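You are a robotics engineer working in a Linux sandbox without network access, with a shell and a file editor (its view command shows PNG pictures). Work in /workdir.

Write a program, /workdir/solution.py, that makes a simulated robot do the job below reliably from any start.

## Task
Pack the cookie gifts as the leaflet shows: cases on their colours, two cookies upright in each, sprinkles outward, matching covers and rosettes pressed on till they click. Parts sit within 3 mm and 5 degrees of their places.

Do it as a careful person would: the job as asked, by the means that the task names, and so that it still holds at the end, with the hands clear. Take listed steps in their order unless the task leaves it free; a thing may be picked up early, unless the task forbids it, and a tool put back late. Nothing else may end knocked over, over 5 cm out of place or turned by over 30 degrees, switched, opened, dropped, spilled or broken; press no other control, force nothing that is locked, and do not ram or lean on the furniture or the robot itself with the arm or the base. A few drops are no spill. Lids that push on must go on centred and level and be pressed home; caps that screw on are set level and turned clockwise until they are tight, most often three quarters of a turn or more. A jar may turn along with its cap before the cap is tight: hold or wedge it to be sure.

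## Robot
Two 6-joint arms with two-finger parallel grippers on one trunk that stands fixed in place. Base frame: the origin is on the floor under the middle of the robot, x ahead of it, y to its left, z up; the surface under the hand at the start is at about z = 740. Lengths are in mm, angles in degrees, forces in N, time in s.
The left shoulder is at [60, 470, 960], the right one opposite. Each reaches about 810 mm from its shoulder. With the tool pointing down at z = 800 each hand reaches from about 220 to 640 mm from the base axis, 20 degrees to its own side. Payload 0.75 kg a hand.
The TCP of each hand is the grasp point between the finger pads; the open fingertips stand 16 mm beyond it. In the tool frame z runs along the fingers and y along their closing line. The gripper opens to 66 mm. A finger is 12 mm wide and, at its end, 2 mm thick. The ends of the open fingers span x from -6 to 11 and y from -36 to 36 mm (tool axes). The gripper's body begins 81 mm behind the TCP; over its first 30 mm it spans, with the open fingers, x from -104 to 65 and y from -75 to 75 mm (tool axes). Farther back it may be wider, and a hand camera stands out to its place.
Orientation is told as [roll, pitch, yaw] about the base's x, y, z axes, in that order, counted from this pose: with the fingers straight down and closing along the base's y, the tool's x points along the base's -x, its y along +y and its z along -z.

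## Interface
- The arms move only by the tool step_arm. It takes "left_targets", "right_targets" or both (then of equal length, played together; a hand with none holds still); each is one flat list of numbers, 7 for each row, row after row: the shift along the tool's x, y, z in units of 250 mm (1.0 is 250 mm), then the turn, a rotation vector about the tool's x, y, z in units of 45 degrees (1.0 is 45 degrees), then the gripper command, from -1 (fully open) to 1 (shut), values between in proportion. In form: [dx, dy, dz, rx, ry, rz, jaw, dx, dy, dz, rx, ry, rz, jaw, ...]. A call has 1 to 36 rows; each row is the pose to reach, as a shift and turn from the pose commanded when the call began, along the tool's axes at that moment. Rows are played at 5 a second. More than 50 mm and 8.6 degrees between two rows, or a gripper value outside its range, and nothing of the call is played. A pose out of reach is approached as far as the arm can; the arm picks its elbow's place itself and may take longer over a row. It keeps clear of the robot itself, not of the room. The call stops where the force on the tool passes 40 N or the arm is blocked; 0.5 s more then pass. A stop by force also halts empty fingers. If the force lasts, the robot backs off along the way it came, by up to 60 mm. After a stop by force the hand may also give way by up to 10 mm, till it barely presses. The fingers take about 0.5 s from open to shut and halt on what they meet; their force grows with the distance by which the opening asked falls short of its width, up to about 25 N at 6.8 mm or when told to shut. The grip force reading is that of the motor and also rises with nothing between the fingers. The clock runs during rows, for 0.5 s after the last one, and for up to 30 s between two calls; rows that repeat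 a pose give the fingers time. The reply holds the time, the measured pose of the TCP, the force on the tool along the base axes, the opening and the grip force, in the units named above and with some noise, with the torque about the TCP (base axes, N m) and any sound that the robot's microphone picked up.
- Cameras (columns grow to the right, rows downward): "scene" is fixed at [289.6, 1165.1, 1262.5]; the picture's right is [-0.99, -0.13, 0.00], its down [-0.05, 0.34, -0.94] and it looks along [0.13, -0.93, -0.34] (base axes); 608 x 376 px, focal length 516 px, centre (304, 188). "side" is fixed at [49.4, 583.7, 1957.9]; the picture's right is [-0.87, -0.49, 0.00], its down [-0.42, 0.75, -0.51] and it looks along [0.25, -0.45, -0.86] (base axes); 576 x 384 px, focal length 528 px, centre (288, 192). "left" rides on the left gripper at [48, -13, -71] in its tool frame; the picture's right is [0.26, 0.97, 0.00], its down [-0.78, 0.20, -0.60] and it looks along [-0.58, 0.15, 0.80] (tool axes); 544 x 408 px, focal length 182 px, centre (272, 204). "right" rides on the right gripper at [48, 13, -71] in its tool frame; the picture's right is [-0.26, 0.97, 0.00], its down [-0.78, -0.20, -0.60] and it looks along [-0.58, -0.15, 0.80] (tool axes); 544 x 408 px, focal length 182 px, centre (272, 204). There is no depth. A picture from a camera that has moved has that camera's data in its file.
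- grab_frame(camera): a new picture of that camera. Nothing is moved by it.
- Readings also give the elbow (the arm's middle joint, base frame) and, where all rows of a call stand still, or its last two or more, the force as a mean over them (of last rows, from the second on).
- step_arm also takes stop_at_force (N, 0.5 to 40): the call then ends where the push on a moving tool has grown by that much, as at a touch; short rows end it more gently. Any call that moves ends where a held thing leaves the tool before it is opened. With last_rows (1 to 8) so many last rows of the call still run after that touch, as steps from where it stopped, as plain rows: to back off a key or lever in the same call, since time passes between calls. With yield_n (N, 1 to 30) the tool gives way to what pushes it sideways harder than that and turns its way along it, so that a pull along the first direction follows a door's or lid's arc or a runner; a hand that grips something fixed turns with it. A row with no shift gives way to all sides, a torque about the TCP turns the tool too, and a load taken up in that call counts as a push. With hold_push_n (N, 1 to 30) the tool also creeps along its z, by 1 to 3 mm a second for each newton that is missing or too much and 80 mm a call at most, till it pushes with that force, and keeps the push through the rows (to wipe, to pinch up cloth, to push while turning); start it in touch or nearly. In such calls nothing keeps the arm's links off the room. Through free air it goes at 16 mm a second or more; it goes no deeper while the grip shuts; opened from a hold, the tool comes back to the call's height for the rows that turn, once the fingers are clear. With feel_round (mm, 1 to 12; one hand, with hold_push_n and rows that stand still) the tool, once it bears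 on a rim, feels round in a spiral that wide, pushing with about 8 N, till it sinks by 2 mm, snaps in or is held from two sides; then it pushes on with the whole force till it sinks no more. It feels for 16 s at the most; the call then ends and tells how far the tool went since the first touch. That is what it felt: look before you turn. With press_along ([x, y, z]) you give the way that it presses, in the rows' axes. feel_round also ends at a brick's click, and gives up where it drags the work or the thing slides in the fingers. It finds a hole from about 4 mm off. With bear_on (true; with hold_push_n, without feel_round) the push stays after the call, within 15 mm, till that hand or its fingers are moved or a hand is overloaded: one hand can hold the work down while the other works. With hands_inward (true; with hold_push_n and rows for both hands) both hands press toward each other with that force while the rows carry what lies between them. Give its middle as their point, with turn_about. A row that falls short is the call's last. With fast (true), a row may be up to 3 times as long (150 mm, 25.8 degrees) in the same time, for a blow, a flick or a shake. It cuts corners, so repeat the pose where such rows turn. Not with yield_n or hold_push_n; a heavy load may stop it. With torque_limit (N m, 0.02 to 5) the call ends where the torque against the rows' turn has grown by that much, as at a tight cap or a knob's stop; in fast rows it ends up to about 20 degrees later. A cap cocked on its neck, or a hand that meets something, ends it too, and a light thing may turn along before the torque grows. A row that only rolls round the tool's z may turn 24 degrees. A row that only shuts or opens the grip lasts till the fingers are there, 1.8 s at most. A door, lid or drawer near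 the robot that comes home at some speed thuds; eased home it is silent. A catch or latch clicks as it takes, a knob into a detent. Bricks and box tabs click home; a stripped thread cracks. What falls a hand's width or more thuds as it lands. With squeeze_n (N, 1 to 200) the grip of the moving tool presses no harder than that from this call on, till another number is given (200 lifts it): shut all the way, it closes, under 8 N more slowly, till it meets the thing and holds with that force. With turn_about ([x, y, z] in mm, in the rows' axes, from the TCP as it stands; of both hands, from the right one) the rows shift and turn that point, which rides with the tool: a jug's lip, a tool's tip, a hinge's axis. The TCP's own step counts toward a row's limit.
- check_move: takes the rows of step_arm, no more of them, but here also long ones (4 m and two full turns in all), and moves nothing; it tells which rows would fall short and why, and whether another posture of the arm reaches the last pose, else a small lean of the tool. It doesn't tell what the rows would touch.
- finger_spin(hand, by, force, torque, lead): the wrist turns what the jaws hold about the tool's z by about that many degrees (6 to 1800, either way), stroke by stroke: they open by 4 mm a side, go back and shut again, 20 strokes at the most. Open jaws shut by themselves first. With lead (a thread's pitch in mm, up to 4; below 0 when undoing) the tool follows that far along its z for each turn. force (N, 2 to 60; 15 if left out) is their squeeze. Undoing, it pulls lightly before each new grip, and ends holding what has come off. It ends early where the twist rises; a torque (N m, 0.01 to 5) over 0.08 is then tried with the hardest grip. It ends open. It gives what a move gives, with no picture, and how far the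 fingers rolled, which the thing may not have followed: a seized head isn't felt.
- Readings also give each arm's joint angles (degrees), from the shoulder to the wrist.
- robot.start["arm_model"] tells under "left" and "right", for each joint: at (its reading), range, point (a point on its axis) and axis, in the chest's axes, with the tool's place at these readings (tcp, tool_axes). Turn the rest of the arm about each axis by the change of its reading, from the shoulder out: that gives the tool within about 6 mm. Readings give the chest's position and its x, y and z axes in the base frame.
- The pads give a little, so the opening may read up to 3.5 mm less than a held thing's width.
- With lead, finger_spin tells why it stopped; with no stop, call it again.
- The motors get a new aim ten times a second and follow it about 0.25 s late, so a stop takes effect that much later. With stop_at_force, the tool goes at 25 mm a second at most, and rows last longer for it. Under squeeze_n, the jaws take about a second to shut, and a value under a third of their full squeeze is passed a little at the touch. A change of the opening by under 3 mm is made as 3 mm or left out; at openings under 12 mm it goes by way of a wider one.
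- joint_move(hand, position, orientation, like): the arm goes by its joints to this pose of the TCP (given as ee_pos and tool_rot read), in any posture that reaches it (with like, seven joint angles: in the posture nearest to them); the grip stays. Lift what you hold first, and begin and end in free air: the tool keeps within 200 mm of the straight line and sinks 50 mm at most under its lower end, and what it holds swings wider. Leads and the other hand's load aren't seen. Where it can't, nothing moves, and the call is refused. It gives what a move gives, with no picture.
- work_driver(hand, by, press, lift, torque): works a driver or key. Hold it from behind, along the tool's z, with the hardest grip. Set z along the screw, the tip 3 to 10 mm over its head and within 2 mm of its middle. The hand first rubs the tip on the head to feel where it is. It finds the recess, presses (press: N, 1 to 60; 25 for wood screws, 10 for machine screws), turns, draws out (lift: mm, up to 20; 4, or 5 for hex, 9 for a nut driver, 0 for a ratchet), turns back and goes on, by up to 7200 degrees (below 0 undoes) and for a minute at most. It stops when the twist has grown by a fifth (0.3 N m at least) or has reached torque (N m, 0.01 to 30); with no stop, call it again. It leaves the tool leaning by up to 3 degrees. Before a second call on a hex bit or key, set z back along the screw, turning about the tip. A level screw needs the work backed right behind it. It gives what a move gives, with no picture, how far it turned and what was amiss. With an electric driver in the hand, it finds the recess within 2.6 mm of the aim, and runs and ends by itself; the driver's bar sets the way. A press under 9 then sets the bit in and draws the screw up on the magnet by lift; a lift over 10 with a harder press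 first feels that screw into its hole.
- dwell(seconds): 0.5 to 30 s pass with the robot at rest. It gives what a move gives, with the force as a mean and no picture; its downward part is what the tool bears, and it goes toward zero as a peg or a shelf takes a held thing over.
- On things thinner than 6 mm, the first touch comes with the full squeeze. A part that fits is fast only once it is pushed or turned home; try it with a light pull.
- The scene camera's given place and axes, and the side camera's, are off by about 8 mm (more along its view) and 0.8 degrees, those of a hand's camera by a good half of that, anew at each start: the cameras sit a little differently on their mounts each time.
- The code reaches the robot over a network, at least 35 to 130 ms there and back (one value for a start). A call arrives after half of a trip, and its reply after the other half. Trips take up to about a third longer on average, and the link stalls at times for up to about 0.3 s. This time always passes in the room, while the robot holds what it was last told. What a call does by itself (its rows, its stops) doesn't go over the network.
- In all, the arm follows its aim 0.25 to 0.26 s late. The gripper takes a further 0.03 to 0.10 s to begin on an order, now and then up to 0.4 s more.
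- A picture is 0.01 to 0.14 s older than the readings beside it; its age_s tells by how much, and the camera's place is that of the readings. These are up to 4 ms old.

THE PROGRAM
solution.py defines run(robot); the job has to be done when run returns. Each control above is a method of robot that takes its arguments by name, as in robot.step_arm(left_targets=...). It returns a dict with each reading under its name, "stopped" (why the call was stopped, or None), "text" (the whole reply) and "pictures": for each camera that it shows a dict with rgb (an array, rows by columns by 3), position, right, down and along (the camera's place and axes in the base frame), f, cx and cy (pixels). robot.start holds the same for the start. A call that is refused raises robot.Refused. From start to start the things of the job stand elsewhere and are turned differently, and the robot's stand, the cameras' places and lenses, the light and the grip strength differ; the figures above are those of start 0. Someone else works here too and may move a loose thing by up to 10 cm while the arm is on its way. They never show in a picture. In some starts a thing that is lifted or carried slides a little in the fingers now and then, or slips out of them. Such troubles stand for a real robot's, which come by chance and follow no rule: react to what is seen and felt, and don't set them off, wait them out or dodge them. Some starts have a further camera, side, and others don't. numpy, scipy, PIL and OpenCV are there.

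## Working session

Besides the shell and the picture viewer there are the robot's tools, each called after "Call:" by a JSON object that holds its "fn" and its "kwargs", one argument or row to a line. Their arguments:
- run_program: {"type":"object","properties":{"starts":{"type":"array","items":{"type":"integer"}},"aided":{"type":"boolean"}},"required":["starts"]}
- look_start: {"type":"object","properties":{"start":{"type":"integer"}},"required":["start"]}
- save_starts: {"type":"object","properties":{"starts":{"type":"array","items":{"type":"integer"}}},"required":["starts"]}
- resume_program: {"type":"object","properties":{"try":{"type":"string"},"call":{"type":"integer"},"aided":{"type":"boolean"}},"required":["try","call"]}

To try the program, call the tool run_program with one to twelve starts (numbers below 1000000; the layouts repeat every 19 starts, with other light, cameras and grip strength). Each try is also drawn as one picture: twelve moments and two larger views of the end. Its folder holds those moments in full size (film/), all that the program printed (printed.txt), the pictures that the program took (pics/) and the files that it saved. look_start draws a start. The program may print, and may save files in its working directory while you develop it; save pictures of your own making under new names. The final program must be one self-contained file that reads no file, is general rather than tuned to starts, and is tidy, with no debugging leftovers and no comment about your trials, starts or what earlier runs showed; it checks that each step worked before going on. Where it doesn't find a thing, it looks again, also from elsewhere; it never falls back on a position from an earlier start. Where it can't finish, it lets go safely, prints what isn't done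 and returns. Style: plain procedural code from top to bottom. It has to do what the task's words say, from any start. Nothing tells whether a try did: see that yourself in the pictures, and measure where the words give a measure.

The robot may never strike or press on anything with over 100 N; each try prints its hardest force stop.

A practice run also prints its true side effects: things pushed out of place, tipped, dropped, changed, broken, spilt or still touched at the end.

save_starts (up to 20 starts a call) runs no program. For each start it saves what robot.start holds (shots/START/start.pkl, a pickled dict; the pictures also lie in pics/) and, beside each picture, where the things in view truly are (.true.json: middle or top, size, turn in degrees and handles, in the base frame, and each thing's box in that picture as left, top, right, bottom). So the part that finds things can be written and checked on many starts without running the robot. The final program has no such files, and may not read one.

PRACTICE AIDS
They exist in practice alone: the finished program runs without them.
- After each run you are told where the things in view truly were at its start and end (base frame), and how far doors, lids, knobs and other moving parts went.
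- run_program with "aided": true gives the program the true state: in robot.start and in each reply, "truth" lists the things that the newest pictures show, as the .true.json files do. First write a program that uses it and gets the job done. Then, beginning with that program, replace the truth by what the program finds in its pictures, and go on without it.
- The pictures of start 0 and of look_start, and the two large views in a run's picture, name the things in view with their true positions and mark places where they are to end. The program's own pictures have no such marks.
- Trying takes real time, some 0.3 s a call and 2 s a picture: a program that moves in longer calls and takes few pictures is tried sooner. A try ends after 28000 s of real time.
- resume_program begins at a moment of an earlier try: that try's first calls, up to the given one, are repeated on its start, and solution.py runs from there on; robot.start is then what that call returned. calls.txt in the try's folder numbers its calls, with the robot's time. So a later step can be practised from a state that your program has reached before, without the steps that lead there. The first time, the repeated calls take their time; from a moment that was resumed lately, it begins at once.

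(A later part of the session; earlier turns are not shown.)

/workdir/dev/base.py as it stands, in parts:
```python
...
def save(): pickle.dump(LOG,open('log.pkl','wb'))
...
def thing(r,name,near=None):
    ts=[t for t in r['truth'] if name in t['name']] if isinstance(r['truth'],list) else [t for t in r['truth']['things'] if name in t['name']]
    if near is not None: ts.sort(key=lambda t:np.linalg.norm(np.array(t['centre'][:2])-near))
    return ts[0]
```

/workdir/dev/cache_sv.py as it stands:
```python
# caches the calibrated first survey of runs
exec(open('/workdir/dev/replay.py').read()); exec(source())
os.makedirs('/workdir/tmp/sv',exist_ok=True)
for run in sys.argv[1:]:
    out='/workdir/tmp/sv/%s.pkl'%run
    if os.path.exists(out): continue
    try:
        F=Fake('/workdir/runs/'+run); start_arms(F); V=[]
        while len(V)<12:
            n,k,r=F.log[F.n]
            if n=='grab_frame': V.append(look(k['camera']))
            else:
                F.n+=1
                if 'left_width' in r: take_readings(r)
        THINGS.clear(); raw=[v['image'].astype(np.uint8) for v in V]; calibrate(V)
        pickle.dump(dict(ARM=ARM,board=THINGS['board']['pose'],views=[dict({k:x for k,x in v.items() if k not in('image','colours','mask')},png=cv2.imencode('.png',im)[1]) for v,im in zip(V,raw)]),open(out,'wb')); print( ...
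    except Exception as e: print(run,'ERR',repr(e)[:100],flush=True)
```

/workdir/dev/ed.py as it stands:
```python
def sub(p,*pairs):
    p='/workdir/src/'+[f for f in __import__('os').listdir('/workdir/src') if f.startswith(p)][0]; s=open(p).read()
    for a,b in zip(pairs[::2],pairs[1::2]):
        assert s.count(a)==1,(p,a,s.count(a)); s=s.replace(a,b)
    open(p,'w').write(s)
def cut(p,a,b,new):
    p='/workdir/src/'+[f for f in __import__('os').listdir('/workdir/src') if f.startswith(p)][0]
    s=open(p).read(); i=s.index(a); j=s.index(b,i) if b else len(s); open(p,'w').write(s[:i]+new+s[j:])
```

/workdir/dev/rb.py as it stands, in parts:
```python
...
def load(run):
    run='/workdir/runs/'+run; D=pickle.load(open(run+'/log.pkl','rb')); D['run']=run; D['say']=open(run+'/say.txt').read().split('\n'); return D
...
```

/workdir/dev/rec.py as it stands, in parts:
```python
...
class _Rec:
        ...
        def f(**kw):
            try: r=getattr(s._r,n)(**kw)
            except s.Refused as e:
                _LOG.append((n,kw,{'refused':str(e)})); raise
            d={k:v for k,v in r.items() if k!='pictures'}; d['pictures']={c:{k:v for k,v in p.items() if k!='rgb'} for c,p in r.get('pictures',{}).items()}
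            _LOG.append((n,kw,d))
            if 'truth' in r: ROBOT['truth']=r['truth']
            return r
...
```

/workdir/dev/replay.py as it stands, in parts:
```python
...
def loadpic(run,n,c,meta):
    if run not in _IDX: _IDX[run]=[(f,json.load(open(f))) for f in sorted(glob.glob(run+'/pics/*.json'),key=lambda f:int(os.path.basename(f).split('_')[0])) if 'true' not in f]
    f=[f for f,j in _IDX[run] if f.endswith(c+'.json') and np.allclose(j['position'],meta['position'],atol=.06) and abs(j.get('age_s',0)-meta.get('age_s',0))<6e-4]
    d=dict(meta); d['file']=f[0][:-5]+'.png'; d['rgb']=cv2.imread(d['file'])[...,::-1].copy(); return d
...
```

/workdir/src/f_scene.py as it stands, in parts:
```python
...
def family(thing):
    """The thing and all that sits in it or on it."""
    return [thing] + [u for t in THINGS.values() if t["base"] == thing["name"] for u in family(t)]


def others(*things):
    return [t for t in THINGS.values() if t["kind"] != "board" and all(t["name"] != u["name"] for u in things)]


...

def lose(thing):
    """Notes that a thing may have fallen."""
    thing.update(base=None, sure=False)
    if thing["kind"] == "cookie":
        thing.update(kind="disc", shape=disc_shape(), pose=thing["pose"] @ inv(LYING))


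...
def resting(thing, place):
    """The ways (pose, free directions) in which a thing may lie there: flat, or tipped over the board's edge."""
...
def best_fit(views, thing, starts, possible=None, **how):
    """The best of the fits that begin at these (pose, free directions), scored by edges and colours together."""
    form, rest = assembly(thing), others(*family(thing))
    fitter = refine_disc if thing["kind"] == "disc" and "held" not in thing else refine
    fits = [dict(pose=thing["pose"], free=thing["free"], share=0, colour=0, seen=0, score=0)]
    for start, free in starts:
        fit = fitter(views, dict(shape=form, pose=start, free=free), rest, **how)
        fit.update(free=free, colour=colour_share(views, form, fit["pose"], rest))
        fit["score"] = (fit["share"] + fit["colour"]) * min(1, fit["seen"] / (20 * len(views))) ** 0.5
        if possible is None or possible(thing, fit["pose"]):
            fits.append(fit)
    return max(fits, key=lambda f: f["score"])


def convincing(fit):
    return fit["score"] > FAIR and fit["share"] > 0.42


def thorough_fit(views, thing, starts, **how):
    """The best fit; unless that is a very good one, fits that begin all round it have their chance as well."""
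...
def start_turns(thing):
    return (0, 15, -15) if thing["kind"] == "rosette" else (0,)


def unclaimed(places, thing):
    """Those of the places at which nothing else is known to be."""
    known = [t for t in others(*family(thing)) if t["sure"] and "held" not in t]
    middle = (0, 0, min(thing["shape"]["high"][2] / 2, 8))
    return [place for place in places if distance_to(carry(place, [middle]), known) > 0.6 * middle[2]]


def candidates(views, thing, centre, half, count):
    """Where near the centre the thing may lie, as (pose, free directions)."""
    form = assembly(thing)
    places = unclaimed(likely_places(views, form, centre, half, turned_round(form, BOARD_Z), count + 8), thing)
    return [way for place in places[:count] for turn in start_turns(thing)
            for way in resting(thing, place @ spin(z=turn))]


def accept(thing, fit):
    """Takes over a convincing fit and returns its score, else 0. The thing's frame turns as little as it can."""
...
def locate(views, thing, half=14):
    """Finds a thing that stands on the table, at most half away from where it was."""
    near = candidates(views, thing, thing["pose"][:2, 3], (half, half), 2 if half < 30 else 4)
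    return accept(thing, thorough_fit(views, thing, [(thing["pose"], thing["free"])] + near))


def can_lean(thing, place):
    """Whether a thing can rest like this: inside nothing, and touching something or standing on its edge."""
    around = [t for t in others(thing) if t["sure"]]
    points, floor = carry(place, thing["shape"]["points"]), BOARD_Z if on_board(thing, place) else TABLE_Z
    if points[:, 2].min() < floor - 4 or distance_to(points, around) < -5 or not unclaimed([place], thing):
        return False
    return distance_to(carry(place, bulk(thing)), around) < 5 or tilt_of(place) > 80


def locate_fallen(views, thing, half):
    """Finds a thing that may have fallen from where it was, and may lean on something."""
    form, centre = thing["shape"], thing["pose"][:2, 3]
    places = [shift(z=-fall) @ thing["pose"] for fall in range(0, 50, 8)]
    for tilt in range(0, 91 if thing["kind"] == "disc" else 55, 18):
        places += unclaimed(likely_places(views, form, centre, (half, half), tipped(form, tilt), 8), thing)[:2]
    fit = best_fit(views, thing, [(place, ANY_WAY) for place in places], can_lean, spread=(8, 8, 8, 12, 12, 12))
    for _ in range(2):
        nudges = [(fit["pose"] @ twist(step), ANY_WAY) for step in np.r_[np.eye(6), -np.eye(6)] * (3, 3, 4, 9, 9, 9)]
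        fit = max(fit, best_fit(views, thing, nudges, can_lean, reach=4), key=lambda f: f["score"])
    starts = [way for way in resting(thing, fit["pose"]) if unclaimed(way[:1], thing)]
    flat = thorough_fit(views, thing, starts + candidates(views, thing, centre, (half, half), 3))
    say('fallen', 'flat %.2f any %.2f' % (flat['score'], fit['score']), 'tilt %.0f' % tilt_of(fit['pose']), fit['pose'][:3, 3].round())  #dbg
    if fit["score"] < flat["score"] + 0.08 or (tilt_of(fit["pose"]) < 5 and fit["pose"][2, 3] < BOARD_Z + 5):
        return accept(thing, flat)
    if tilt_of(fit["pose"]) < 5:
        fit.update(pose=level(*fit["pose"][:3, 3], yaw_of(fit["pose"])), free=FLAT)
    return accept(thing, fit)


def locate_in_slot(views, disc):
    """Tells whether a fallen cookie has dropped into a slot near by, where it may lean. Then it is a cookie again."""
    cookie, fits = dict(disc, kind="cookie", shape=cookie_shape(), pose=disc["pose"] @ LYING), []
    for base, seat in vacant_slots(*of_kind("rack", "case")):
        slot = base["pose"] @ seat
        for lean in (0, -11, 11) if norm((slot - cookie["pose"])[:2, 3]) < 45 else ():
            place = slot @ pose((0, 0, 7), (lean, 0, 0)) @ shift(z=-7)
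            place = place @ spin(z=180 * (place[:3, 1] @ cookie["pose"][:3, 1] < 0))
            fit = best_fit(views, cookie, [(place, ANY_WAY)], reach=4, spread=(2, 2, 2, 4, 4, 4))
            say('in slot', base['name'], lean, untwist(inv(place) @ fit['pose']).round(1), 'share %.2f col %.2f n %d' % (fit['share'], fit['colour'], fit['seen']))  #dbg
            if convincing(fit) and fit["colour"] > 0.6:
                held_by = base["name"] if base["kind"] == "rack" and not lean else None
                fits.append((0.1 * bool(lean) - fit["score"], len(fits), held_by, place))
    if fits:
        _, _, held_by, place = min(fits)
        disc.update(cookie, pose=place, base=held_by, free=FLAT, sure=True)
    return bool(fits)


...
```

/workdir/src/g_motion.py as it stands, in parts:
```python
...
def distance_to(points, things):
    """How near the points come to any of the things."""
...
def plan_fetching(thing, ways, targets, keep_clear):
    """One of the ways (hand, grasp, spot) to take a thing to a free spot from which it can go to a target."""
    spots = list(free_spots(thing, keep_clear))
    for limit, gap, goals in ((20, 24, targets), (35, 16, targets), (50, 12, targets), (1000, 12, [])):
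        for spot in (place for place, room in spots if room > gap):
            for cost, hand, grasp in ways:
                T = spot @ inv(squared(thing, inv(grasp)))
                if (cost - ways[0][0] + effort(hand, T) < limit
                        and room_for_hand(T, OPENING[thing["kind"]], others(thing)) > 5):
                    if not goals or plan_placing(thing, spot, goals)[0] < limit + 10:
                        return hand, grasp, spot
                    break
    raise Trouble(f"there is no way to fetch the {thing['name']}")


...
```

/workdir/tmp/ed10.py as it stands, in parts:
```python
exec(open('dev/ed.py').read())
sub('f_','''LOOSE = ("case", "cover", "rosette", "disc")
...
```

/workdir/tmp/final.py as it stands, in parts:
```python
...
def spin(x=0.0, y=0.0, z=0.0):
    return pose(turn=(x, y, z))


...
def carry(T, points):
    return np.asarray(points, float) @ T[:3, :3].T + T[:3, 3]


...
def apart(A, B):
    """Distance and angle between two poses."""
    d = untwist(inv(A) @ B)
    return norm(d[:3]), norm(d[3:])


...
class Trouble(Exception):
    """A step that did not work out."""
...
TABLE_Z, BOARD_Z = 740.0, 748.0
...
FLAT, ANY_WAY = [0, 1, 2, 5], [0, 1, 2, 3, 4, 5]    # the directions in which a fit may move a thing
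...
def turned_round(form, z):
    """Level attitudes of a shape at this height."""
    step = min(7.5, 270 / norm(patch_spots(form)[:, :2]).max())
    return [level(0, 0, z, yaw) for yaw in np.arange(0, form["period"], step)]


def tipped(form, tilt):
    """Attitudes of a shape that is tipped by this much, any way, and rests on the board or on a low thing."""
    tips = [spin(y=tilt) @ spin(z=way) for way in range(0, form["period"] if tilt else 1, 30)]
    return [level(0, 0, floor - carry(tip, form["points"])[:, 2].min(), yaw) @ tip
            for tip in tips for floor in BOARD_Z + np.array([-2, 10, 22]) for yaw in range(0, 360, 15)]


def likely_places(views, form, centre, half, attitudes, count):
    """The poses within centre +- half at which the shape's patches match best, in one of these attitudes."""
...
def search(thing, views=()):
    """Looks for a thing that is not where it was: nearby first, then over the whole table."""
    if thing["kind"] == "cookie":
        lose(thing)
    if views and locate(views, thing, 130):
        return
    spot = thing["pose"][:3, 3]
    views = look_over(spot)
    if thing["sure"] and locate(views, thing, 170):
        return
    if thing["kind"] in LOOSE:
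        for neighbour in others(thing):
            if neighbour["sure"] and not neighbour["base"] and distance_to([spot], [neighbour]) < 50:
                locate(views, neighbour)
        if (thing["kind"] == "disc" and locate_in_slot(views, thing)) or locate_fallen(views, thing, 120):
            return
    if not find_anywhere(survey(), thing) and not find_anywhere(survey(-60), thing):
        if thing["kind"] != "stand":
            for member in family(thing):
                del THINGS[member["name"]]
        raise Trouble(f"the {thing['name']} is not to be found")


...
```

View /workdir/runs/045_start117/film.png

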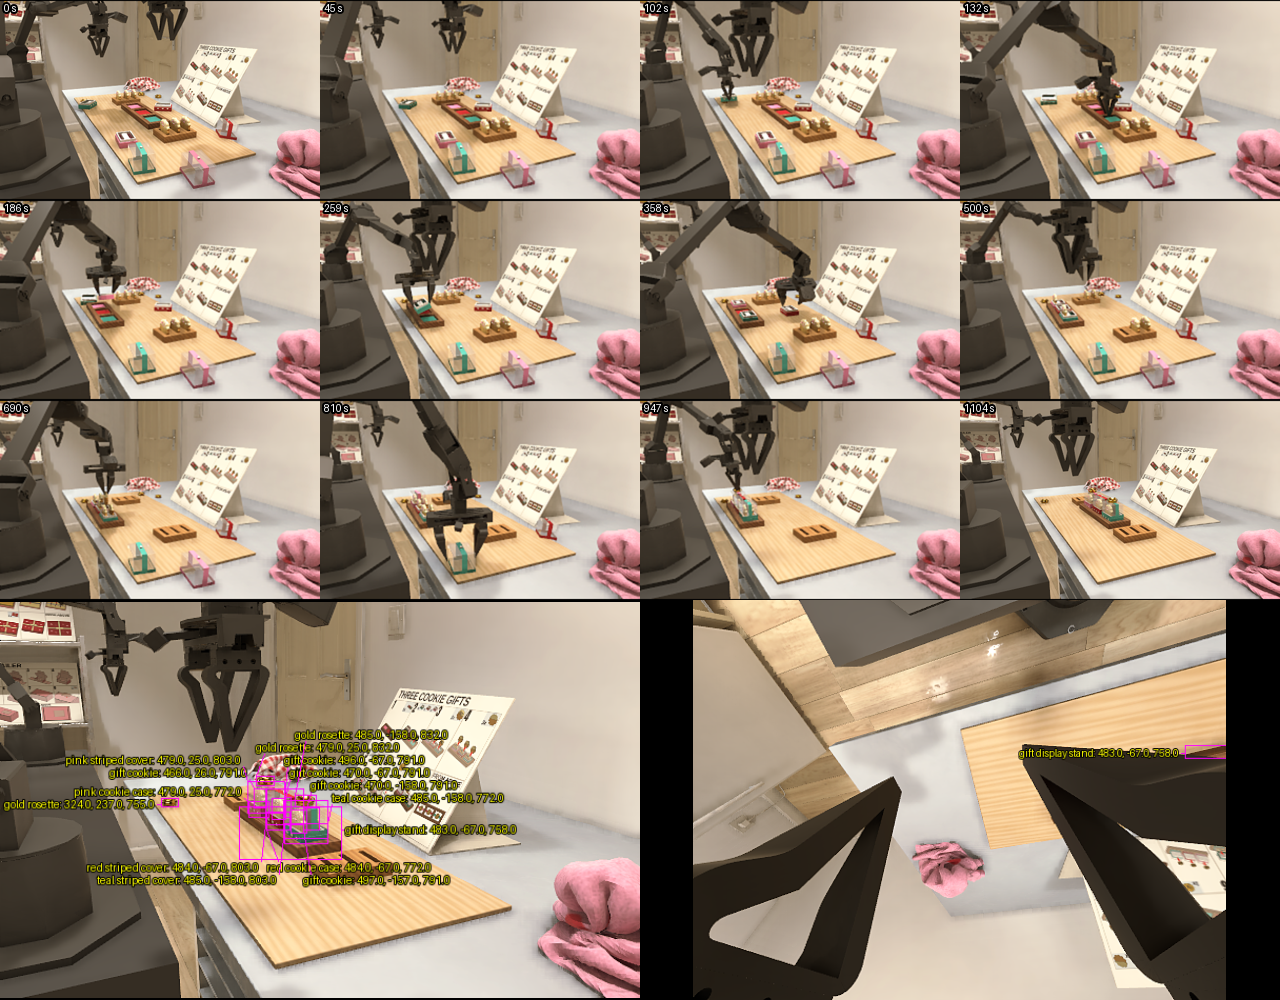

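```bash
cd /workdir && n=$(grep -n "held thing left" runs/045_start118/say.txt | head -1 | cut -d: -f1); sed -n "$((n-14)),$((n+150))p" runs/045_start118/say.txt | grep -v "in slot\|touch" | cut -c1-135; cat runs/04[25]_start*/say.txt | grep -E "^\[[0-9]+\] fit " | grep -v BAD | awk '{for(i=1;i<=NF;i++) if($i=="n" && $(i+1)<60) print $3,$4,$(i-3),$(i-1),$(i+1)}' | sort | uniq -c
```

```text
[360] held [-0.  -0.  -0.   0.  -0.2 -0. ] share 1.00 col 0.50 n 12 w 8.1
[360] fit red case [-0.2  0.2  0.1  0.  -0.   0. ] share 0.96 col 0.81 n 110 
[360]   OFF [ 0.8 -0.5  2.  -0.2 -0.8  0. ] [ 0.6 -0.3  1.9 -0.2 -0.8 -0. ]
[363] PLACED cookie 2 [-0.9  1.8  0.1  0.9 -0.9  0.1] share 0.77 col 0.92 n 199
[363] fit red case [ 0.2 -0.8  0.5  0.   0.   0.2] share 0.74 col 0.83 n 403 
[363] ===== 6 cookie pink
[366] fit rack 1 [ 0.3 -0.2  0.3  0.   0.   0. ] share 0.89 col 0.92 n 270 
[366] sprinkles 1 0.53
[366] DELIVER cookie 1 right lean 8 cost 11
[370] fit rack 1 [-0.4  0.9  1.2  0.   0.  -0.3] share 0.76 col 0.95 n 373 
[372] fit rack 1 [0.1 0.2 0.6 0.  0.  0.3] share 0.77 col 0.91 n 356 
[375] closed 8.0 5.2
[377] held [ 0.5 -0.  -0.   0.   0.5  0. ] share 1.00 col 0.50 n 12 w 8.0
[378] lookouts 19 [376, 346, 340]
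[380] TROUBLE stopped in row 4 (right hand): the held thing left the tool; the commanded pose is now the measured one 
[380] DROPPED cookie 1 [ 533.27 -144.27  845.03]
[389] fallen flat 0.62 any 1.83 tilt 5 [ 510. -153.  769.]
[389] fit cookie 1 [-102.9    6.7  -19.3    9.8   90.8    2.4] share 0.92 col 0.90 n 565 
[398] fit rack 1 [ 0.3 -1.6 -1.4  0.   0.  -0.1] share 0.88 col 0.99 n 474 
[401] fit cookie 1 [-0.1  5.3  1.2 -0.   0.   2.4] share 0.49 col 0.85 n 115 
[401] sprinkles 1 0.14
[404] fit cookie 1 [-4.8  1.   0.6 -0.   0.   0.8] share 0.43 col 0.38 n 105 BAD
[404] fit cookie 1 [ -0.2  -9.4   0.   -0.   -0.  125. ] share 0.52 col 0.64 n 116 
[404] TROUBLE the cookie 1 has moved 
[408] fit rack 2 [-0.2  0.2 -0.5  0.   0.  -0.2] share 0.79 col 0.87 n 364 
[408] sprinkles 1 0.39
[408] DELIVER cookie 5 left lean 24 cost 28
[412] fit rack 2 [-0.2 -0.   0.9  0.   0.   0.7] share 0.76 col 0.68 n 346 
[414] fit rack 2 [ 0.5 -0.  -0.1  0.   0.  -0.3] share 0.71 col 0.72 n 302 
[417] closed 8.0 5.0
[419] held [ 1.6  0.   0.  -0.   0.2  0. ] share 0.50 col 0.50 n 12 w 8.0
[420] lookouts 13 [349, 295, 240]
[423] held [ 0.   0.   0.  -0.   0.1  0. ] share 0.75 col 0.50 n 12 w 8.0
[423] fit pink case [ 0.2  0.9  0.   0.   0.  -0.4] share 0.70 col 0.93 n 392 
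[432] held [-0.1  0.  -0.  -0.   0.1  0. ] share 0.75 col 0.50 n 12 w 8.0
[432] fit pink case [-0.1 -0.1  0.   0.  -0.   0. ] share 0.65 col 0.82 n 134 
[432]   OFF [ 2.1  0.7 19.5  0.9 -0.7 -0. ] [ 2.   0.7 19.5  0.9 -0.7 -0. ]
[437] held [ 0.3 -0.   0.   0.   0.1 -0. ] share 0.50 col 0.50 n 12 w 8.0
[437] fit pink case [-0.1 -0.2  0.   0.   0.   0. ] share 0.65 col 0.83 n 139 
[437]   OFF [ 0.1  0.2 23.8  0.5  0.2  0.1] [-0.  -0.  23.7  0.5  0.2  0.1]
[448] held [-0.1 -0.  -0.   0.  -0.1  0. ] share 0.75 col 0.50 n 12 w 8.0
[448] fit pink case [ 0.   0.1  0.  -0.   0.  -0. ] share 0.77 col 0.85 n 142 
[448]   OFF [-2.  -1.1 -0.7  0.5  0.2 -0.3] [-2.  -1.  -0.7  0.5  0.2 -0.3]
[451] PLACED cookie 5 [-1.   0.1 -1.3  0.4 -1.8  0.8] share 0.76 col 0.95 n 154
[451] fit pink case [-0.  -0.  -0.2 -0.   0.  -0.7] share 0.66 col 0.90 n 397 
[451] ===== 7 cookie teal
[454] fit rack 2 [-0.3  0.6  0.2  0.   0.  -0.2] share 0.86 col 0.80 n 266 
[454] sprinkles 1 0.41
[454] DELIVER cookie 4 left lean 0 cost 3
[458] fit rack 2 [-0.4  0.1  0.8  0.   0.  -0.1] share 0.69 col 0.79 n 375 
[460] fit rack 2 [0.2 0.4 0.1 0.  0.  0.2] share 0.71 col 0.82 n 323 
[463] closed 8.0 5.7
[465] held [-0.2 -0.  -0.   0.  -0.4 -0. ] share 0.83 col 0.50 n 12 w 8.0
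[466] lookouts 20 [387, 374, 362]
[468] held [ 0.2 -0.   0.   0.  -0.1 -0. ] share 0.75 col 0.50 n 12 w 8.0
[468] fit teal case [ 1.6 -0.6 -0.7  0.   0.  -0.9] share 0.76 col 0.80 n 400 
[472] held [ 0.1 -0.  -0.   0.  -0.5  0. ] share 1.00 col 0.50 n 12 w 8.0
[472] fit teal case [-0.1 -0.   0.   0.   0.  -0. ] share 0.68 col 0.69 n 260 
[472]   OFF [ 0.1 -0.2 24.4  0.2 -0.5  0. ] [-0.  -0.3 24.4  0.2 -0.5  0. ]
[478] held [-0.8 -0.  -0.   0.  -0.2 -0. ] share 0.75 col 0.50 n 12 w 8.0
[478] fit teal case [-0.2  0.2  0.   0.  -0.  -0. ] share 0.70 col 0.66 n 237 
[478]   OFF [-0.1  0.   6.6  0.4 -0.9 -0.1] [-0.3  0.3  6.6  0.4 -0.9 -0.1]
[481] PLACED cookie 4 [-0.1 -0.   1.8 -0.3  0.8 -0.2] share 0.64 col 0.91 n 162
[481] fit teal case [ 0.3  0.7 -1.9  0.   0.  -0.1] share 0.71 col 0.80 n 577 
[481] ===== 8 cookie red
[491] fit rack 1 [ 0.   0.   0.6  0.   0.  -0. ] share 0.70 col 0.97 n 568 
[494] fit cookie 1 [-3.9  5.4  0.4  0.  -0.   4.8] share 0.46 col 0.90 n 118 
[494] sprinkles 1 0.15
[497] fit cookie 1 [-3.1  0.1 -0.   0.  -0.   8.3] share 0.48 col 0.38 n 93 BAD
[497] fit cookie 1 [  2.    6.7   0.   -0.    0.  162.6] share 0.42 col 0.60 n 119 BAD
[507] fit rack 1 [ 0.1  0.1 -0.1  0.   0.   0.1] share 0.75 col 0.97 n 567 
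[507] sprinkles -1 0.13
[507] DELIVER cookie 1 right lean 0 cost 4
[511] fit cookie 1 [-4.7  1.6  2.5  0.   0.  -1.2] share 0.55 col 0.80 n 237 
[513] fit cookie 1 [-7.1  0.7  1.5  0.   0.  -1.3] share 0.57 col 0.82 n 216 
[513] TROUBLE the cookie 1 has moved 
[518] fit cookie 1 [ 0.8  2.9 -0.2 -0.  -0.   2.9] share 0.54 col 0.88 n 121 
[518] sprinkles 1 0.14
[521] fit cookie 1 [ 2.8 -4.1  1.2  0.  -0.   4.6] share 0.39 col 0.38 n 106 BAD
[521] fit cookie 1 [   1.6   -0.8    0.     0.     0.  -169.9] share 0.40 col 0.67 n 121 BAD
[531] fit rack 1 [-0.2 -0.1  0.1  0.   0.  -0.1] share 0.79 col 0.97 n 569 
[531] sprinkles -1 0.13
[531] DELIVER cookie 1 right lean 0 cost 4
[535] fit cookie 1 [-6.5 -0.   1.1 -0.  -0.   2.4] share 0.57 col 0.76 n 179 
[537] fit cookie 1 [-6.3  1.7 -2.  -0.  -0.  -2.6] share 0.52 col 0.89 n 200 
[537] TROUBLE the cookie 1 has moved 
[542] fit cookie 1 [ 2.3  3.8 -0.8  0.   0.  -2.3] share 0.47 col 0.83 n 116 
[542] sprinkles 1 0.13
[545] fit cookie 1 [-0.5  1.8  1.6  0.   0.  -3.3] share 0.45 col 0.38 n 94 BAD
[545] fit cookie 1 [   6.4   -0.3    0.     0.     0.  -174.6] share 0.39 col 0.65 n 123 BAD
[555] fit rack 1 [0.1 0.1 0.  0.  0.  0. ] share 0.79 col 0.98 n 554 
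[555] sprinkles -1 0.13
[555] DELIVER cookie 1 right lean 0 cost 4
[559] fit cookie 1 [-5.3  1.6  2.7  0.   0.  -0.9] share 0.58 col 0.82 n 218 
[561] fit cookie 1 [-1.9  1.2 -3.4 -0.  -0.  -1.5] share 0.56 col 0.83 n 190 
[567] closed 6.0 0.0
[567] TROUBLE the fingers missed the cookie 1 
[578] fit rack 1 [ 0.  -0.1 -0.2  0.   0.   0. ] share 0.79 col 0.96 n 551 
      1 cookie 1 0.81 0.62 16
      1 pink case 0.42 0.73 26
      1 pink case 0.52 0.88 33
      1 pink case 0.62 0.50 26
      1 pink case 0.65 0.88 26
      1 pink case 0.69 0.78 26
      1 pink case 0.71 0.87 31
      1 pink case 0.71 0.88 17
      1 pink case 0.76 0.88 17
      1 pink case 0.79 0.82 38
      1 pink case 0.81 0.88 16
      1 pink case 0.83 0.88 29
      1 pink case 0.86 0.76 36
      1 pink case 0.88 0.50 26
      1 pink case 0.88 0.88 16
      1 pink case 0.92 0.88 26
      1 pink case 0.94 0.88 18
      1 pink case 1.00 0.88 16
      1 red case 0.42 0.88 26
      2 red case 0.46 0.88 26
      1 red case 0.50 0.88 26
      1 red case 0.58 0.86 19
      1 red case 0.58 0.87 26
      1 red case 0.58 0.88 26
      1 red case 0.62 0.88 26
      3 red case 0.65 0.88 26
      1 red case 0.73 0.50 26
      1 red case 0.73 0.88 22
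      1 red case 0.77 0.88 26
      1 red case 0.85 0.88 26
      1 red case 1.00 0.88 23
      1 rosette 2 0.67 0.94 12
      1 stand [-0. 0.81 0.91 52
      1 stand [-0.1 0.71 0.91 49
      1 stand [-0.1 0.97 0.93 59
      1 stand [-0.2 0.52 0.93 56
      1 stand [-0.2 0.59 0.65 54
      1 stand [-0.2 0.74 0.87 53
      1 stand [-0.2 0.90 0.92 51
      1 teal case 0.48 0.70 25
      1 teal case 0.48 0.80 27
      1 teal case 0.54 0.88 26
      1 teal case 0.58 0.50 26
      1 teal case 0.58 0.65 26
      1 teal case 0.58 0.88 26
      1 teal case 0.62 0.50 26
      1 teal case 0.62 0.75 26
      1 teal case 0.65 0.88 26
      1 teal case 0.68 0.75 25
      2 teal case 0.68 0.80 38
      1 teal case 0.69 0.50 26
      1 teal case 0.69 0.72 26
      1 teal case 0.69 0.73 29
      1 teal case 0.73 0.50 26
      1 teal case 0.74 0.73 27
      1 teal case 0.76 0.75 25
      1 teal case 0.76 0.80 25
      1 teal case 0.77 0.70 26
      1 teal case 0.81 0.78 37
      1 teal case 0.81 0.80 26
      2 teal case 0.85 0.88 26
      1 teal case 0.92 0.88 25
      1 teal case 0.92 0.88 26
      2 teal case 1.00 0.88 17
      1 teal case 1.00 0.88 24
      1 teal case 1.00 0.88 26
```

```bash
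cd /workdir && awk -F'[][]' '$2>=567 && $2<=800' runs/045_start118/say.txt | grep -v "in slot\|touch" | cut -c1-125 | head -70; grep -h "in slot" runs/045_start118/say.txt | head -9;  python - <<'EOF'
exec(open('/workdir/dev/rb.py').read())
D=load('045_start118'); ims=[]
for n in (383,386,389,401,404,511):
    fs=[f for f in D['fits'] if f['n']==n]
    nm,kw,r=D['log'][n-1]
    if nm!='grab_frame': print(n,nm); continue
    h=kw['camera']; p=loadpic(D['run'],n,h,r['pictures'][h]); ims.append(p['rgb'][:300,60:484])
while len(ims)%3: ims.append(ims[0]*0)
Image.fromarray(np.vstack([np.hstack(ims[k:k+3]) for k in range(0,len(ims),3)])).save('tmp/c118.png')
EOF
```

```text
[567] closed 6.0 0.0
[567] TROUBLE the fingers missed the cookie 1 
[578] fit rack 1 [ 0.  -0.1 -0.2  0.   0.   0. ] share 0.79 col 0.96 n 551 
[578] fallen flat 1.37 any 1.84 tilt 6 [ 511. -152.  769.]
[578] fit cookie 1 [-13.7  -0.8  19.6   8.3  84.3   9.8] share 0.89 col 0.95 n 564 
[587] fit rack 1 [-0.   0.2 -0.1  0.   0.  -0. ] share 0.92 col 0.99 n 474 
[590] fit cookie 1 [-3.   4.6 -0.1  0.  -0.   6.1] share 0.47 col 0.86 n 120 
[590] sprinkles 1 0.14
[593] fit cookie 1 [-3.3  1.1  0.3 -0.   0.   5.4] share 0.43 col 0.38 n 97 BAD
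[593] fit cookie 1 [  4.1   3.    0.    0.   -0.  162.8] share 0.37 col 0.61 n 121 BAD
[603] fit rack 1 [ 0.1 -0.3  0.2  0.   0.   0.1] share 0.78 col 0.99 n 565 
[603] sprinkles -1 0.13
[603] DELIVER cookie 1 right lean 0 cost 4
[607] fit cookie 1 [-4.5  1.9  3.1 -0.  -0.  -1.8] share 0.53 col 0.80 n 236 
[609] fit cookie 1 [-1.8  0.4 -3.8 -0.   0.  -0.1] share 0.55 col 0.83 n 195 
[612] closed 6.0 0.1
[612] TROUBLE the fingers missed the cookie 1 
[623] fit rack 1 [-0.   0.2 -0.1  0.   0.   0.1] share 0.79 col 0.98 n 549 
[626] fit cookie 1 [-3.5  5.2  0.1  0.  -0.   4.2] share 0.44 col 0.90 n 117 
[626] sprinkles 1 0.13
[629] fit cookie 1 [-2.9  0.   0.2 -0.   0.  10.7] share 0.48 col 0.35 n 91 BAD
[629] fit cookie 1 [  8.6   6.3   0.   -0.    0.  162.9] share 0.45 col 0.67 n 139 
[629] TROUBLE the cookie 1 has moved 
[639] fit rack 1 [-0.1 -0.3  0.1  0.   0.  -0.1] share 0.76 col 0.98 n 567 
[642] fit cookie 1 [-3.6  5.3  1.4  0.  -0.   4.8] share 0.46 col 0.92 n 119 
[642] sprinkles 1 0.14
[645] fit cookie 1 [-0.7  0.8  0.5  0.  -0.  -3.3] share 0.44 col 0.38 n 102 BAD
[645] fit cookie 1 [  6.6   6.1   0.   -0.    0.  163.1] share 0.46 col 0.67 n 135 
[645] TROUBLE the cookie 1 has moved 
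[655] fit rack 1 [ 0.   0.1  0.2  0.   0.  -0. ] share 0.76 col 0.98 n 568 
[658] fit cookie 1 [-4.2  5.4  0.3 -0.  -0.   3.1] share 0.45 col 0.91 n 119 
[658] sprinkles 1 0.15
[661] fit cookie 1 [-0.9 -0.8  0.6  0.  -0.   7.2] share 0.37 col 0.38 n 94 BAD
[661] fit cookie 1 [  -5.6   81.5 -142.9  -78.    48.2  -93.9] share 0.81 col 0.62 n 16 
[661] TROUBLE the cookie 1 has moved 
[661] ===== 9 cover pink
[661] DELIVER pink cover right lean 0 cost 0
[664] fit pink case [-1.  -0.3  2.  -0.   0.   0.7] share 0.62 col 0.91 n 626 
[664] leans cookie 3 0.35 0.46
[664] leans cookie 5 0.39 0.34
[667] fit pink cover [ 0.  -0.6 -0.9  0.   0.  -0.1] share 0.72 col 0.99 n 104 
[669] fit pink cover [ 0.1 -0.5 -0.5  0.   0.   0. ] share 0.71 col 0.99 n 104 
[672] closed 48.0 15.3
[674] held [ 0.4 -0.  -0.   0.  -0.2  0.1] share 0.68 col 0.98 n 104 w 47.7
[675] lookouts 20 [228, 224, 212]
[677] held [-0.2 -0.   0.1  0.   0.2  0.1] share 0.70 col 0.99 n 104 w 47.7
[677] still [ 0.1  0.5 -0.3  0.   0.   0. ] share 0.72 col 0.91 n 658
[681] held [-0.5  0.   0.3  0.  -0.3  0.1] share 0.79 col 0.98 n 104 w 50.1
[681] fit pink case [0. 0. 0. 0. 0. 0.] share 0.00 col 0.00 n 0 BAD
[681]   OFF [-0.4 -0.3 12.3  0.1 -0.7 -0. ] [-0.4 -0.3 12.3  0.1 -0.7 -0. ]
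[683] press 4 [ 0.6 -0.   1.7] snap
[687] PLACED pink cover [-0.3 -0.3  2.5  0.3 -0.3 -0.1] share 0.79 col 0.99 n 104
[687] fit pink case [ 0.2 -0.6  1.8  0.   0.  -0.2] share 0.71 col 0.99 n 119 
[687] ===== 10 cover teal
[687] DELIVER teal cover right lean 20 cost 25
[690] fit teal case [ 1.2  1.  -0.2  0.   0.   0.8] share 0.66 col 0.89 n 596 
[690] leans cookie 4 0.52 0.46
[690] leans cookie 6 0.22 0.34
[693] fit teal cover [-0.6  1.2  0.2  0.   0.   0. ] share 0.89 col 0.99 n 62 
[695] fit teal cover [-0.1  0.2 -0.4  0.   0.  -0. ] share 0.97 col 0.99 n 62 
[698] closed 48.2 14.1
[700] held [-0.1  0.  -0.  -0.  -0.  -0. ] share 1.00 col 0.99 n 62 w 48.0
[701] lookouts 12 [49, 39, 35]
[703] held [-0.   0.  -0.  -0.   0.1 -0. ] share 1.00 col 0.99 n 62 w 48.0
[703] still [-0.6 -1.7  0.3  0.   0.  -0.4] share 0.69 col 0.91 n 277
[708] held [-0.   0.   0.  -0.   0.  -0.1] share 0.98 col 0.99 n 62 w 50.1
[708] fit teal case [0. 0. 0. 0. 0. 0.] share 0.00 col 0.00 n 0 BAD
[708]   OFF [ 0.1 -0.4 12.2 -0.4 -0.4 -0.2] [ 0.1 -0.4 12.2 -0.4 -0.4 -0.2]
[710] press 4 [0.9 0.5 0.9] 
[711] press 8 [ 0.7  0.3 -0.1] snap
[389] in slot rack 1 0 [-0.  -0.7 -0.2 -2.2  1.3  1.6] share 0.31 col 0.64 n 514
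[389] in slot rack 1 -11 [-0.  -0.4 -0.2 -1.   0.1 -2.4] share 0.35 col 0.28 n 427
[389] in slot rack 1 11 [-1.1 -0.6 -0.3  0.3 -1.7 -1.2] share 0.34 col 0.78 n 340
[389] in slot rack 1 0 [-0.3 -0.   1.2 -0.6 -1.5 -2.4] share 0.39 col 0.38 n 448
[389] in slot rack 1 -11 [-0.1  0.2 -0.3  0.8 -0.6 -2.3] share 0.33 col 0.38 n 315
[389] in slot rack 1 11 [-0.  -0.2 -1.  -1.2 -0.4  0.8] share 0.49 col 0.38 n 520
[398] in slot rack 1 0 [ 0.2  1.5 -0.8  1.6 -0.3  1.2] share 0.38 col 0.65 n 480
[398] in slot rack 1 -11 [-0.   0.7 -0.4 -0.8 -0.2 -2.1] share 0.22 col 0.29 n 337
[398] in slot rack 1 11 [-1.1 -0.2 -0.4  0.7 -4.8 -1.5] share 0.46 col 0.83 n 452
```

View /workdir/tmp/c118.png

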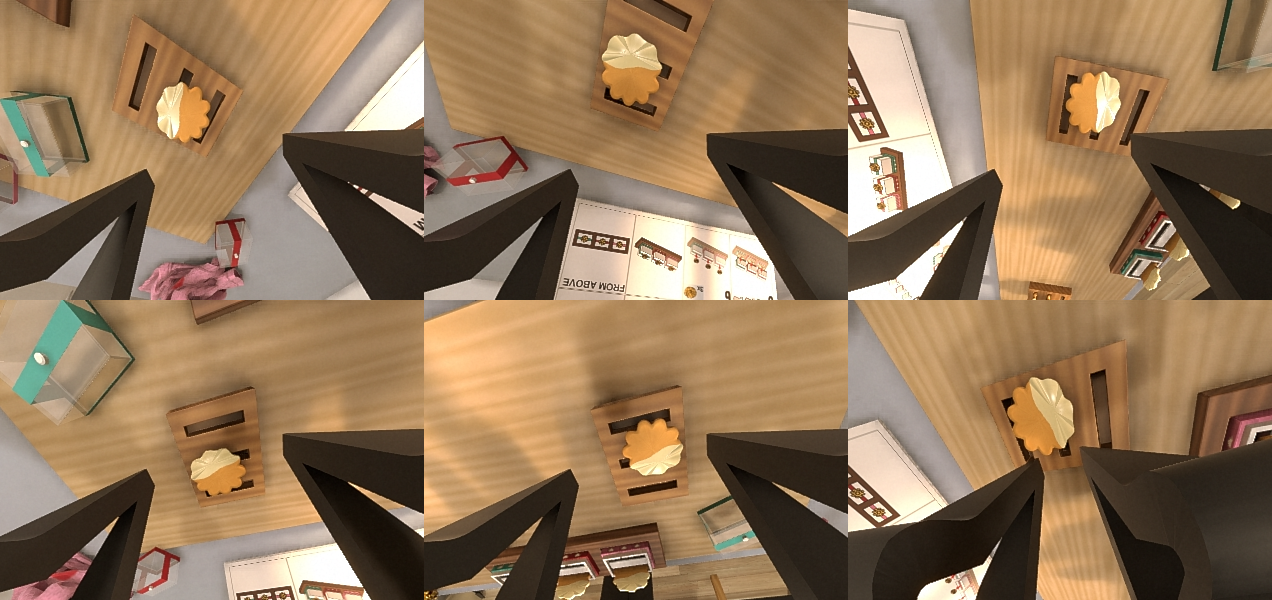

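```bash
cd /workdir && cat runs/0[34]*/say.txt | grep -E "in slot|fallen" | awk '/in slot/{s=$(NF-4)+$(NF-2); if($(NF-2)>0.6 && $(NF-4)>0.42 && s>1.05) print "slot",s,$0}' | cut -c1-130 | head -30; python - <<'EOF'
exec(open('dev/ed.py').read())
sub('f_','''        if possible is None or possible(thing, fit["pose"]):
''','''        taken = any(t["kind"] == thing["kind"] and t["sure"] and apart(t["pose"], fit["pose"])[0] < 15 for t in rest)
        if not taken and (possible is None or possible(thing, fit["pose"])):
''')
sub('f_','''    places = unclaimed(likely_places(views, form, centre, half, turned_round(form, BOARD_Z), count + 8), thing)
    return [way for place in places[:count] for turn in start_turns(thing)
            for way in resting(thing, place @ spin(z=turn))]
''','''    places = likely_places(views, form, centre, half, turned_round(form, BOARD_Z), count + 8)
    places = [place for place in places if unclaimed(thing, resting(thing, place)[-1][0])]
    return [way for place in places[:count] for turn in start_turns(thing)
            for way in resting(thing, place @ spin(z=turn))]
''')
sub('f_','''def unclaimed(places, thing):
    """Those of the places at which nothing else is known to be."""
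    known = [t for t in others(*family(thing)) if t["sure"] and "held" not in t]
    middle = (0, 0, min(thing["shape"]["high"][2] / 2, 8))
    return [place for place in places if distance_to(carry(place, [middle]), known) > 0.6 * middle[2]]
''','''def unclaimed(thing, place):
    """Whether nothing else is known to be at this place."""
    known = [t for t in others(*family(thing)) if t["sure"] and "held" not in t]
    middle = (0, 0, min(thing["shape"]["high"][2] / 2, 8))
    return distance_to(carry(place, [middle]), known) > 0.6 * middle[2]
''')
sub('f_','''or not unclaimed([place], thing):''','''or not unclaimed(thing, place):''')
sub('f_','''    """Finds a thing that stands on the table, at most half away from where it was."""
    near = candidates(views, thing, thing["pose"][:2, 3], (half, half), 2 if half < 30 else 4)
    return accept(thing, thorough_fit(views, thing, [(thing["pose"], thing["free"])] + near))
''','''    """Finds a thing that stands on the table, at most half away from where it was. Far off, a glimpse will not do."""
    near = candidates(views, thing, thing["pose"][:2, 3], (half, half), 2 if half < 30 else 4)
    fit = thorough_fit(views, thing, [(thing["pose"], thing["free"])] + near)
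    return accept(thing, fit) if half < 30 or fit["seen"] > 40 else 0
''')
sub('f_','''def locate_fallen(views, thing, half):
    """Finds a thing that may have fallen from where it was, and may lean on something."""
''','''def fit_fallen(views, thing, half):
    """The best fit for a thing that may have fallen from where it was, and may lean on something."""
''')
sub('f_','''        places += unclaimed(likely_places(views, form, centre, (half, half), tipped(form, tilt), 8), thing)[:2]
''','''        likely = likely_places(views, form, centre, (half, half), tipped(form, tilt), 8)
        places += [place for place in likely if unclaimed(thing, place)][:2]
''')
sub('f_','''if unclaimed(way[:1], thing)]''','''if unclaimed(thing, way[0])]''')
sub('f_','''        return accept(thing, flat)
''','''        return flat
''')
sub('f_','''free=FLAT)
    return accept(thing, fit)


def locate_in_slot(views, disc):
    """Tells whether a fallen cookie has dropped into a slot near by, where it may lean. Then it is a cookie again."""
''','''free=FLAT)
    return fit


def locate_in_slot(views, disc, rival):
    """Tells whether a fallen cookie stands or leans in a slot near by, unless the rival fit is clearly better."""
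''')
sub('f_','''            if convincing(fit) and fit["colour"] > 0.6:
''','''            if convincing(fit) and fit["colour"] > 0.6 and fit["score"] > rival["score"] - 0.25:
''')
sub('h_','''        if (thing["kind"] == "disc" and locate_in_slot(views, thing)) or locate_fallen(views, thing, 120):
''','''        fit = fit_fallen(views, thing, 120)
        if (thing["kind"] == "disc" and locate_in_slot(views, thing, fit)) or accept(thing, fit):
''')
sub('g_','''    raise Trouble(f"there is no way to fetch the {thing['name']}")
''','''    lose(thing)
    raise Trouble(f"there is no way to fetch the {thing['name']}")
''')
EOF
grep -n "unclaimed\|locate_fallen" src/*.py | cut -c1-160; python dev/cache_sv.py $(cd runs; ls -d 045_*) | tr '\n' ' '
```

```text
slot 1.27 [341] in slot red case [-1.  -0.4  0.6 -1.4 -0.8  1.3] share 0.61 col 0.66 n 417
slot 1.44 [301] in slot red case [ 0.1 -0.6 -0.1  1.2  3.9 -2.5] share 0.66 col 0.78 n 397
slot 1.54 [532] in slot teal case [ 0.6  0.9 -0.7  0.4  1.7 -0.7] share 0.59 col 0.95 n 519
slot 1.6 [307] in slot rack 2 [-0.1 -0.2 -0.8  0.1 -2.7 -0. ] share 0.71 col 0.89 n 441
slot 1.46 [621] in slot red case [ 0.2 -0.9  0.3 -1.1  0.5  1.2] share 0.59 col 0.87 n 388
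slot 1.47 [275] in slot red case [ 1.1  1.9 -0.3  1.1  3.5  1.2] share 0.75 col 0.72 n 414
slot 1.59 [323] in slot rack 1 [-0.3 -0.  -0.1 -1.  -0.3  0.1] share 0.72 col 0.87 n 461
slot 1.54 [255] in slot red case [ 0.1 -0.9  0.4 -3.7  1.7 -0.4] share 0.59 col 0.95 n 468
slot 1.38 [300] in slot red case 11 [ 0.2  1.8 -0.8  0.6  0.5  0.5] share 0.68 col 0.70 n 549
slot 1.34 [267] in slot red case 0 [-0.7 -1.1 -0.2 -3.5  1.7 -3.3] share 0.63 col 0.71 n 399
slot 1.53 [328] in slot rack 1 0 [ 0.7  0.2  0.3 -0.8  0.6  0.2] share 0.68 col 0.85 n 453
slot 1.49 [282] in slot red case 11 [ 0.6 -0.1 -0.5 -1.5  1.3 -1. ] share 0.58 col 0.91 n 578
slot 1.54 [228] in slot rack 2 0 [-0.2  0.2 -1.2 -3.8 -0.4 -0.4] share 0.71 col 0.83 n 501
slot 1.13 [478] in slot teal case 0 [0.5 1.4 0.4 0.6 1.8 0.9] share 0.45 col 0.68 n 433
slot 1.15 [478] in slot teal case 11 [-1.   0.2 -0.7 -1.6  0.1 -0.9] share 0.48 col 0.67 n 414
slot 1.24 [494] in slot teal case 0 [-0.3  0.7 -1.9  1.4 -0.7 -1.2] share 0.43 col 0.81 n 423
slot 1.29 [398] in slot rack 1 11 [-1.1 -0.2 -0.4  0.7 -4.8 -1.5] share 0.46 col 0.83 n 452
slot 1.34 [491] in slot rack 1 11 [-0.6 -0.1  0.5 -1.3 -3.9 -1. ] share 0.51 col 0.83 n 564
slot 1.21 [507] in slot rack 1 11 [ 0.4 -0.2  1.1 -1.6 -0.4 -1.4] share 0.45 col 0.76 n 519
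slot 1.2 [531] in slot rack 1 11 [-1.2 -0.5  0.8 -2.1 -1.7 -0.8] share 0.43 col 0.77 n 510
slot 1.21 [555] in slot rack 1 11 [ 0.2  0.3  1.3 -1.  -1.1 -1.7] share 0.44 col 0.77 n 526
slot 1.21 [587] in slot rack 1 11 [-0.9 -0.3 -0.4  0.4 -2.7 -1.4] share 0.43 col 0.78 n 458
slot 1.21 [603] in slot rack 1 11 [-0.6 -0.1 -0.2 -1.4 -1.3 -1.4] share 0.43 col 0.78 n 518
slot 1.21 [623] in slot rack 1 11 [ 0.5 -0.3  1.  -1.9 -0.5 -1.7] share 0.47 col 0.74 n 534
slot 1.28 [639] in slot rack 1 11 [-1.1 -0.3 -0.1 -1.8 -3.4 -1.1] share 0.51 col 0.77 n 525
slot 1.23 [655] in slot rack 1 11 [-0.9 -0.3  0.1 -1.9 -2.  -1.4] share 0.46 col 0.77 n 512
slot 1.58 [869] in slot red case 0 [-0.8 -0.   0.5 -0.4  1.6  0.2] share 0.74 col 0.84 n 417
src/f_scene.py:144:def unclaimed(thing, place):
src/f_scene.py:155:    places = [place for place in places if unclaimed(thing, resting(thing, place)[-1][0])]
src/f_scene.py:186:    if points[:, 2].min() < floor - 4 or distance_to(points, around) < -5 or not unclaimed(thing, place):
src/f_scene.py:197:        places += [place for place in likely if unclaimed(thing, place)][:2]
src/f_scene.py:202:    starts = [way for way in resting(thing, fit["pose"]) if unclaimed(thing, way[0])]
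045_start110 ok 045_start111 ok 045_start112 ok 045_start113 ok 045_start114 ok 045_start115 ok 045_start116 ok 045_start117 ok 045_start118 ok 045_start119 ok 
```

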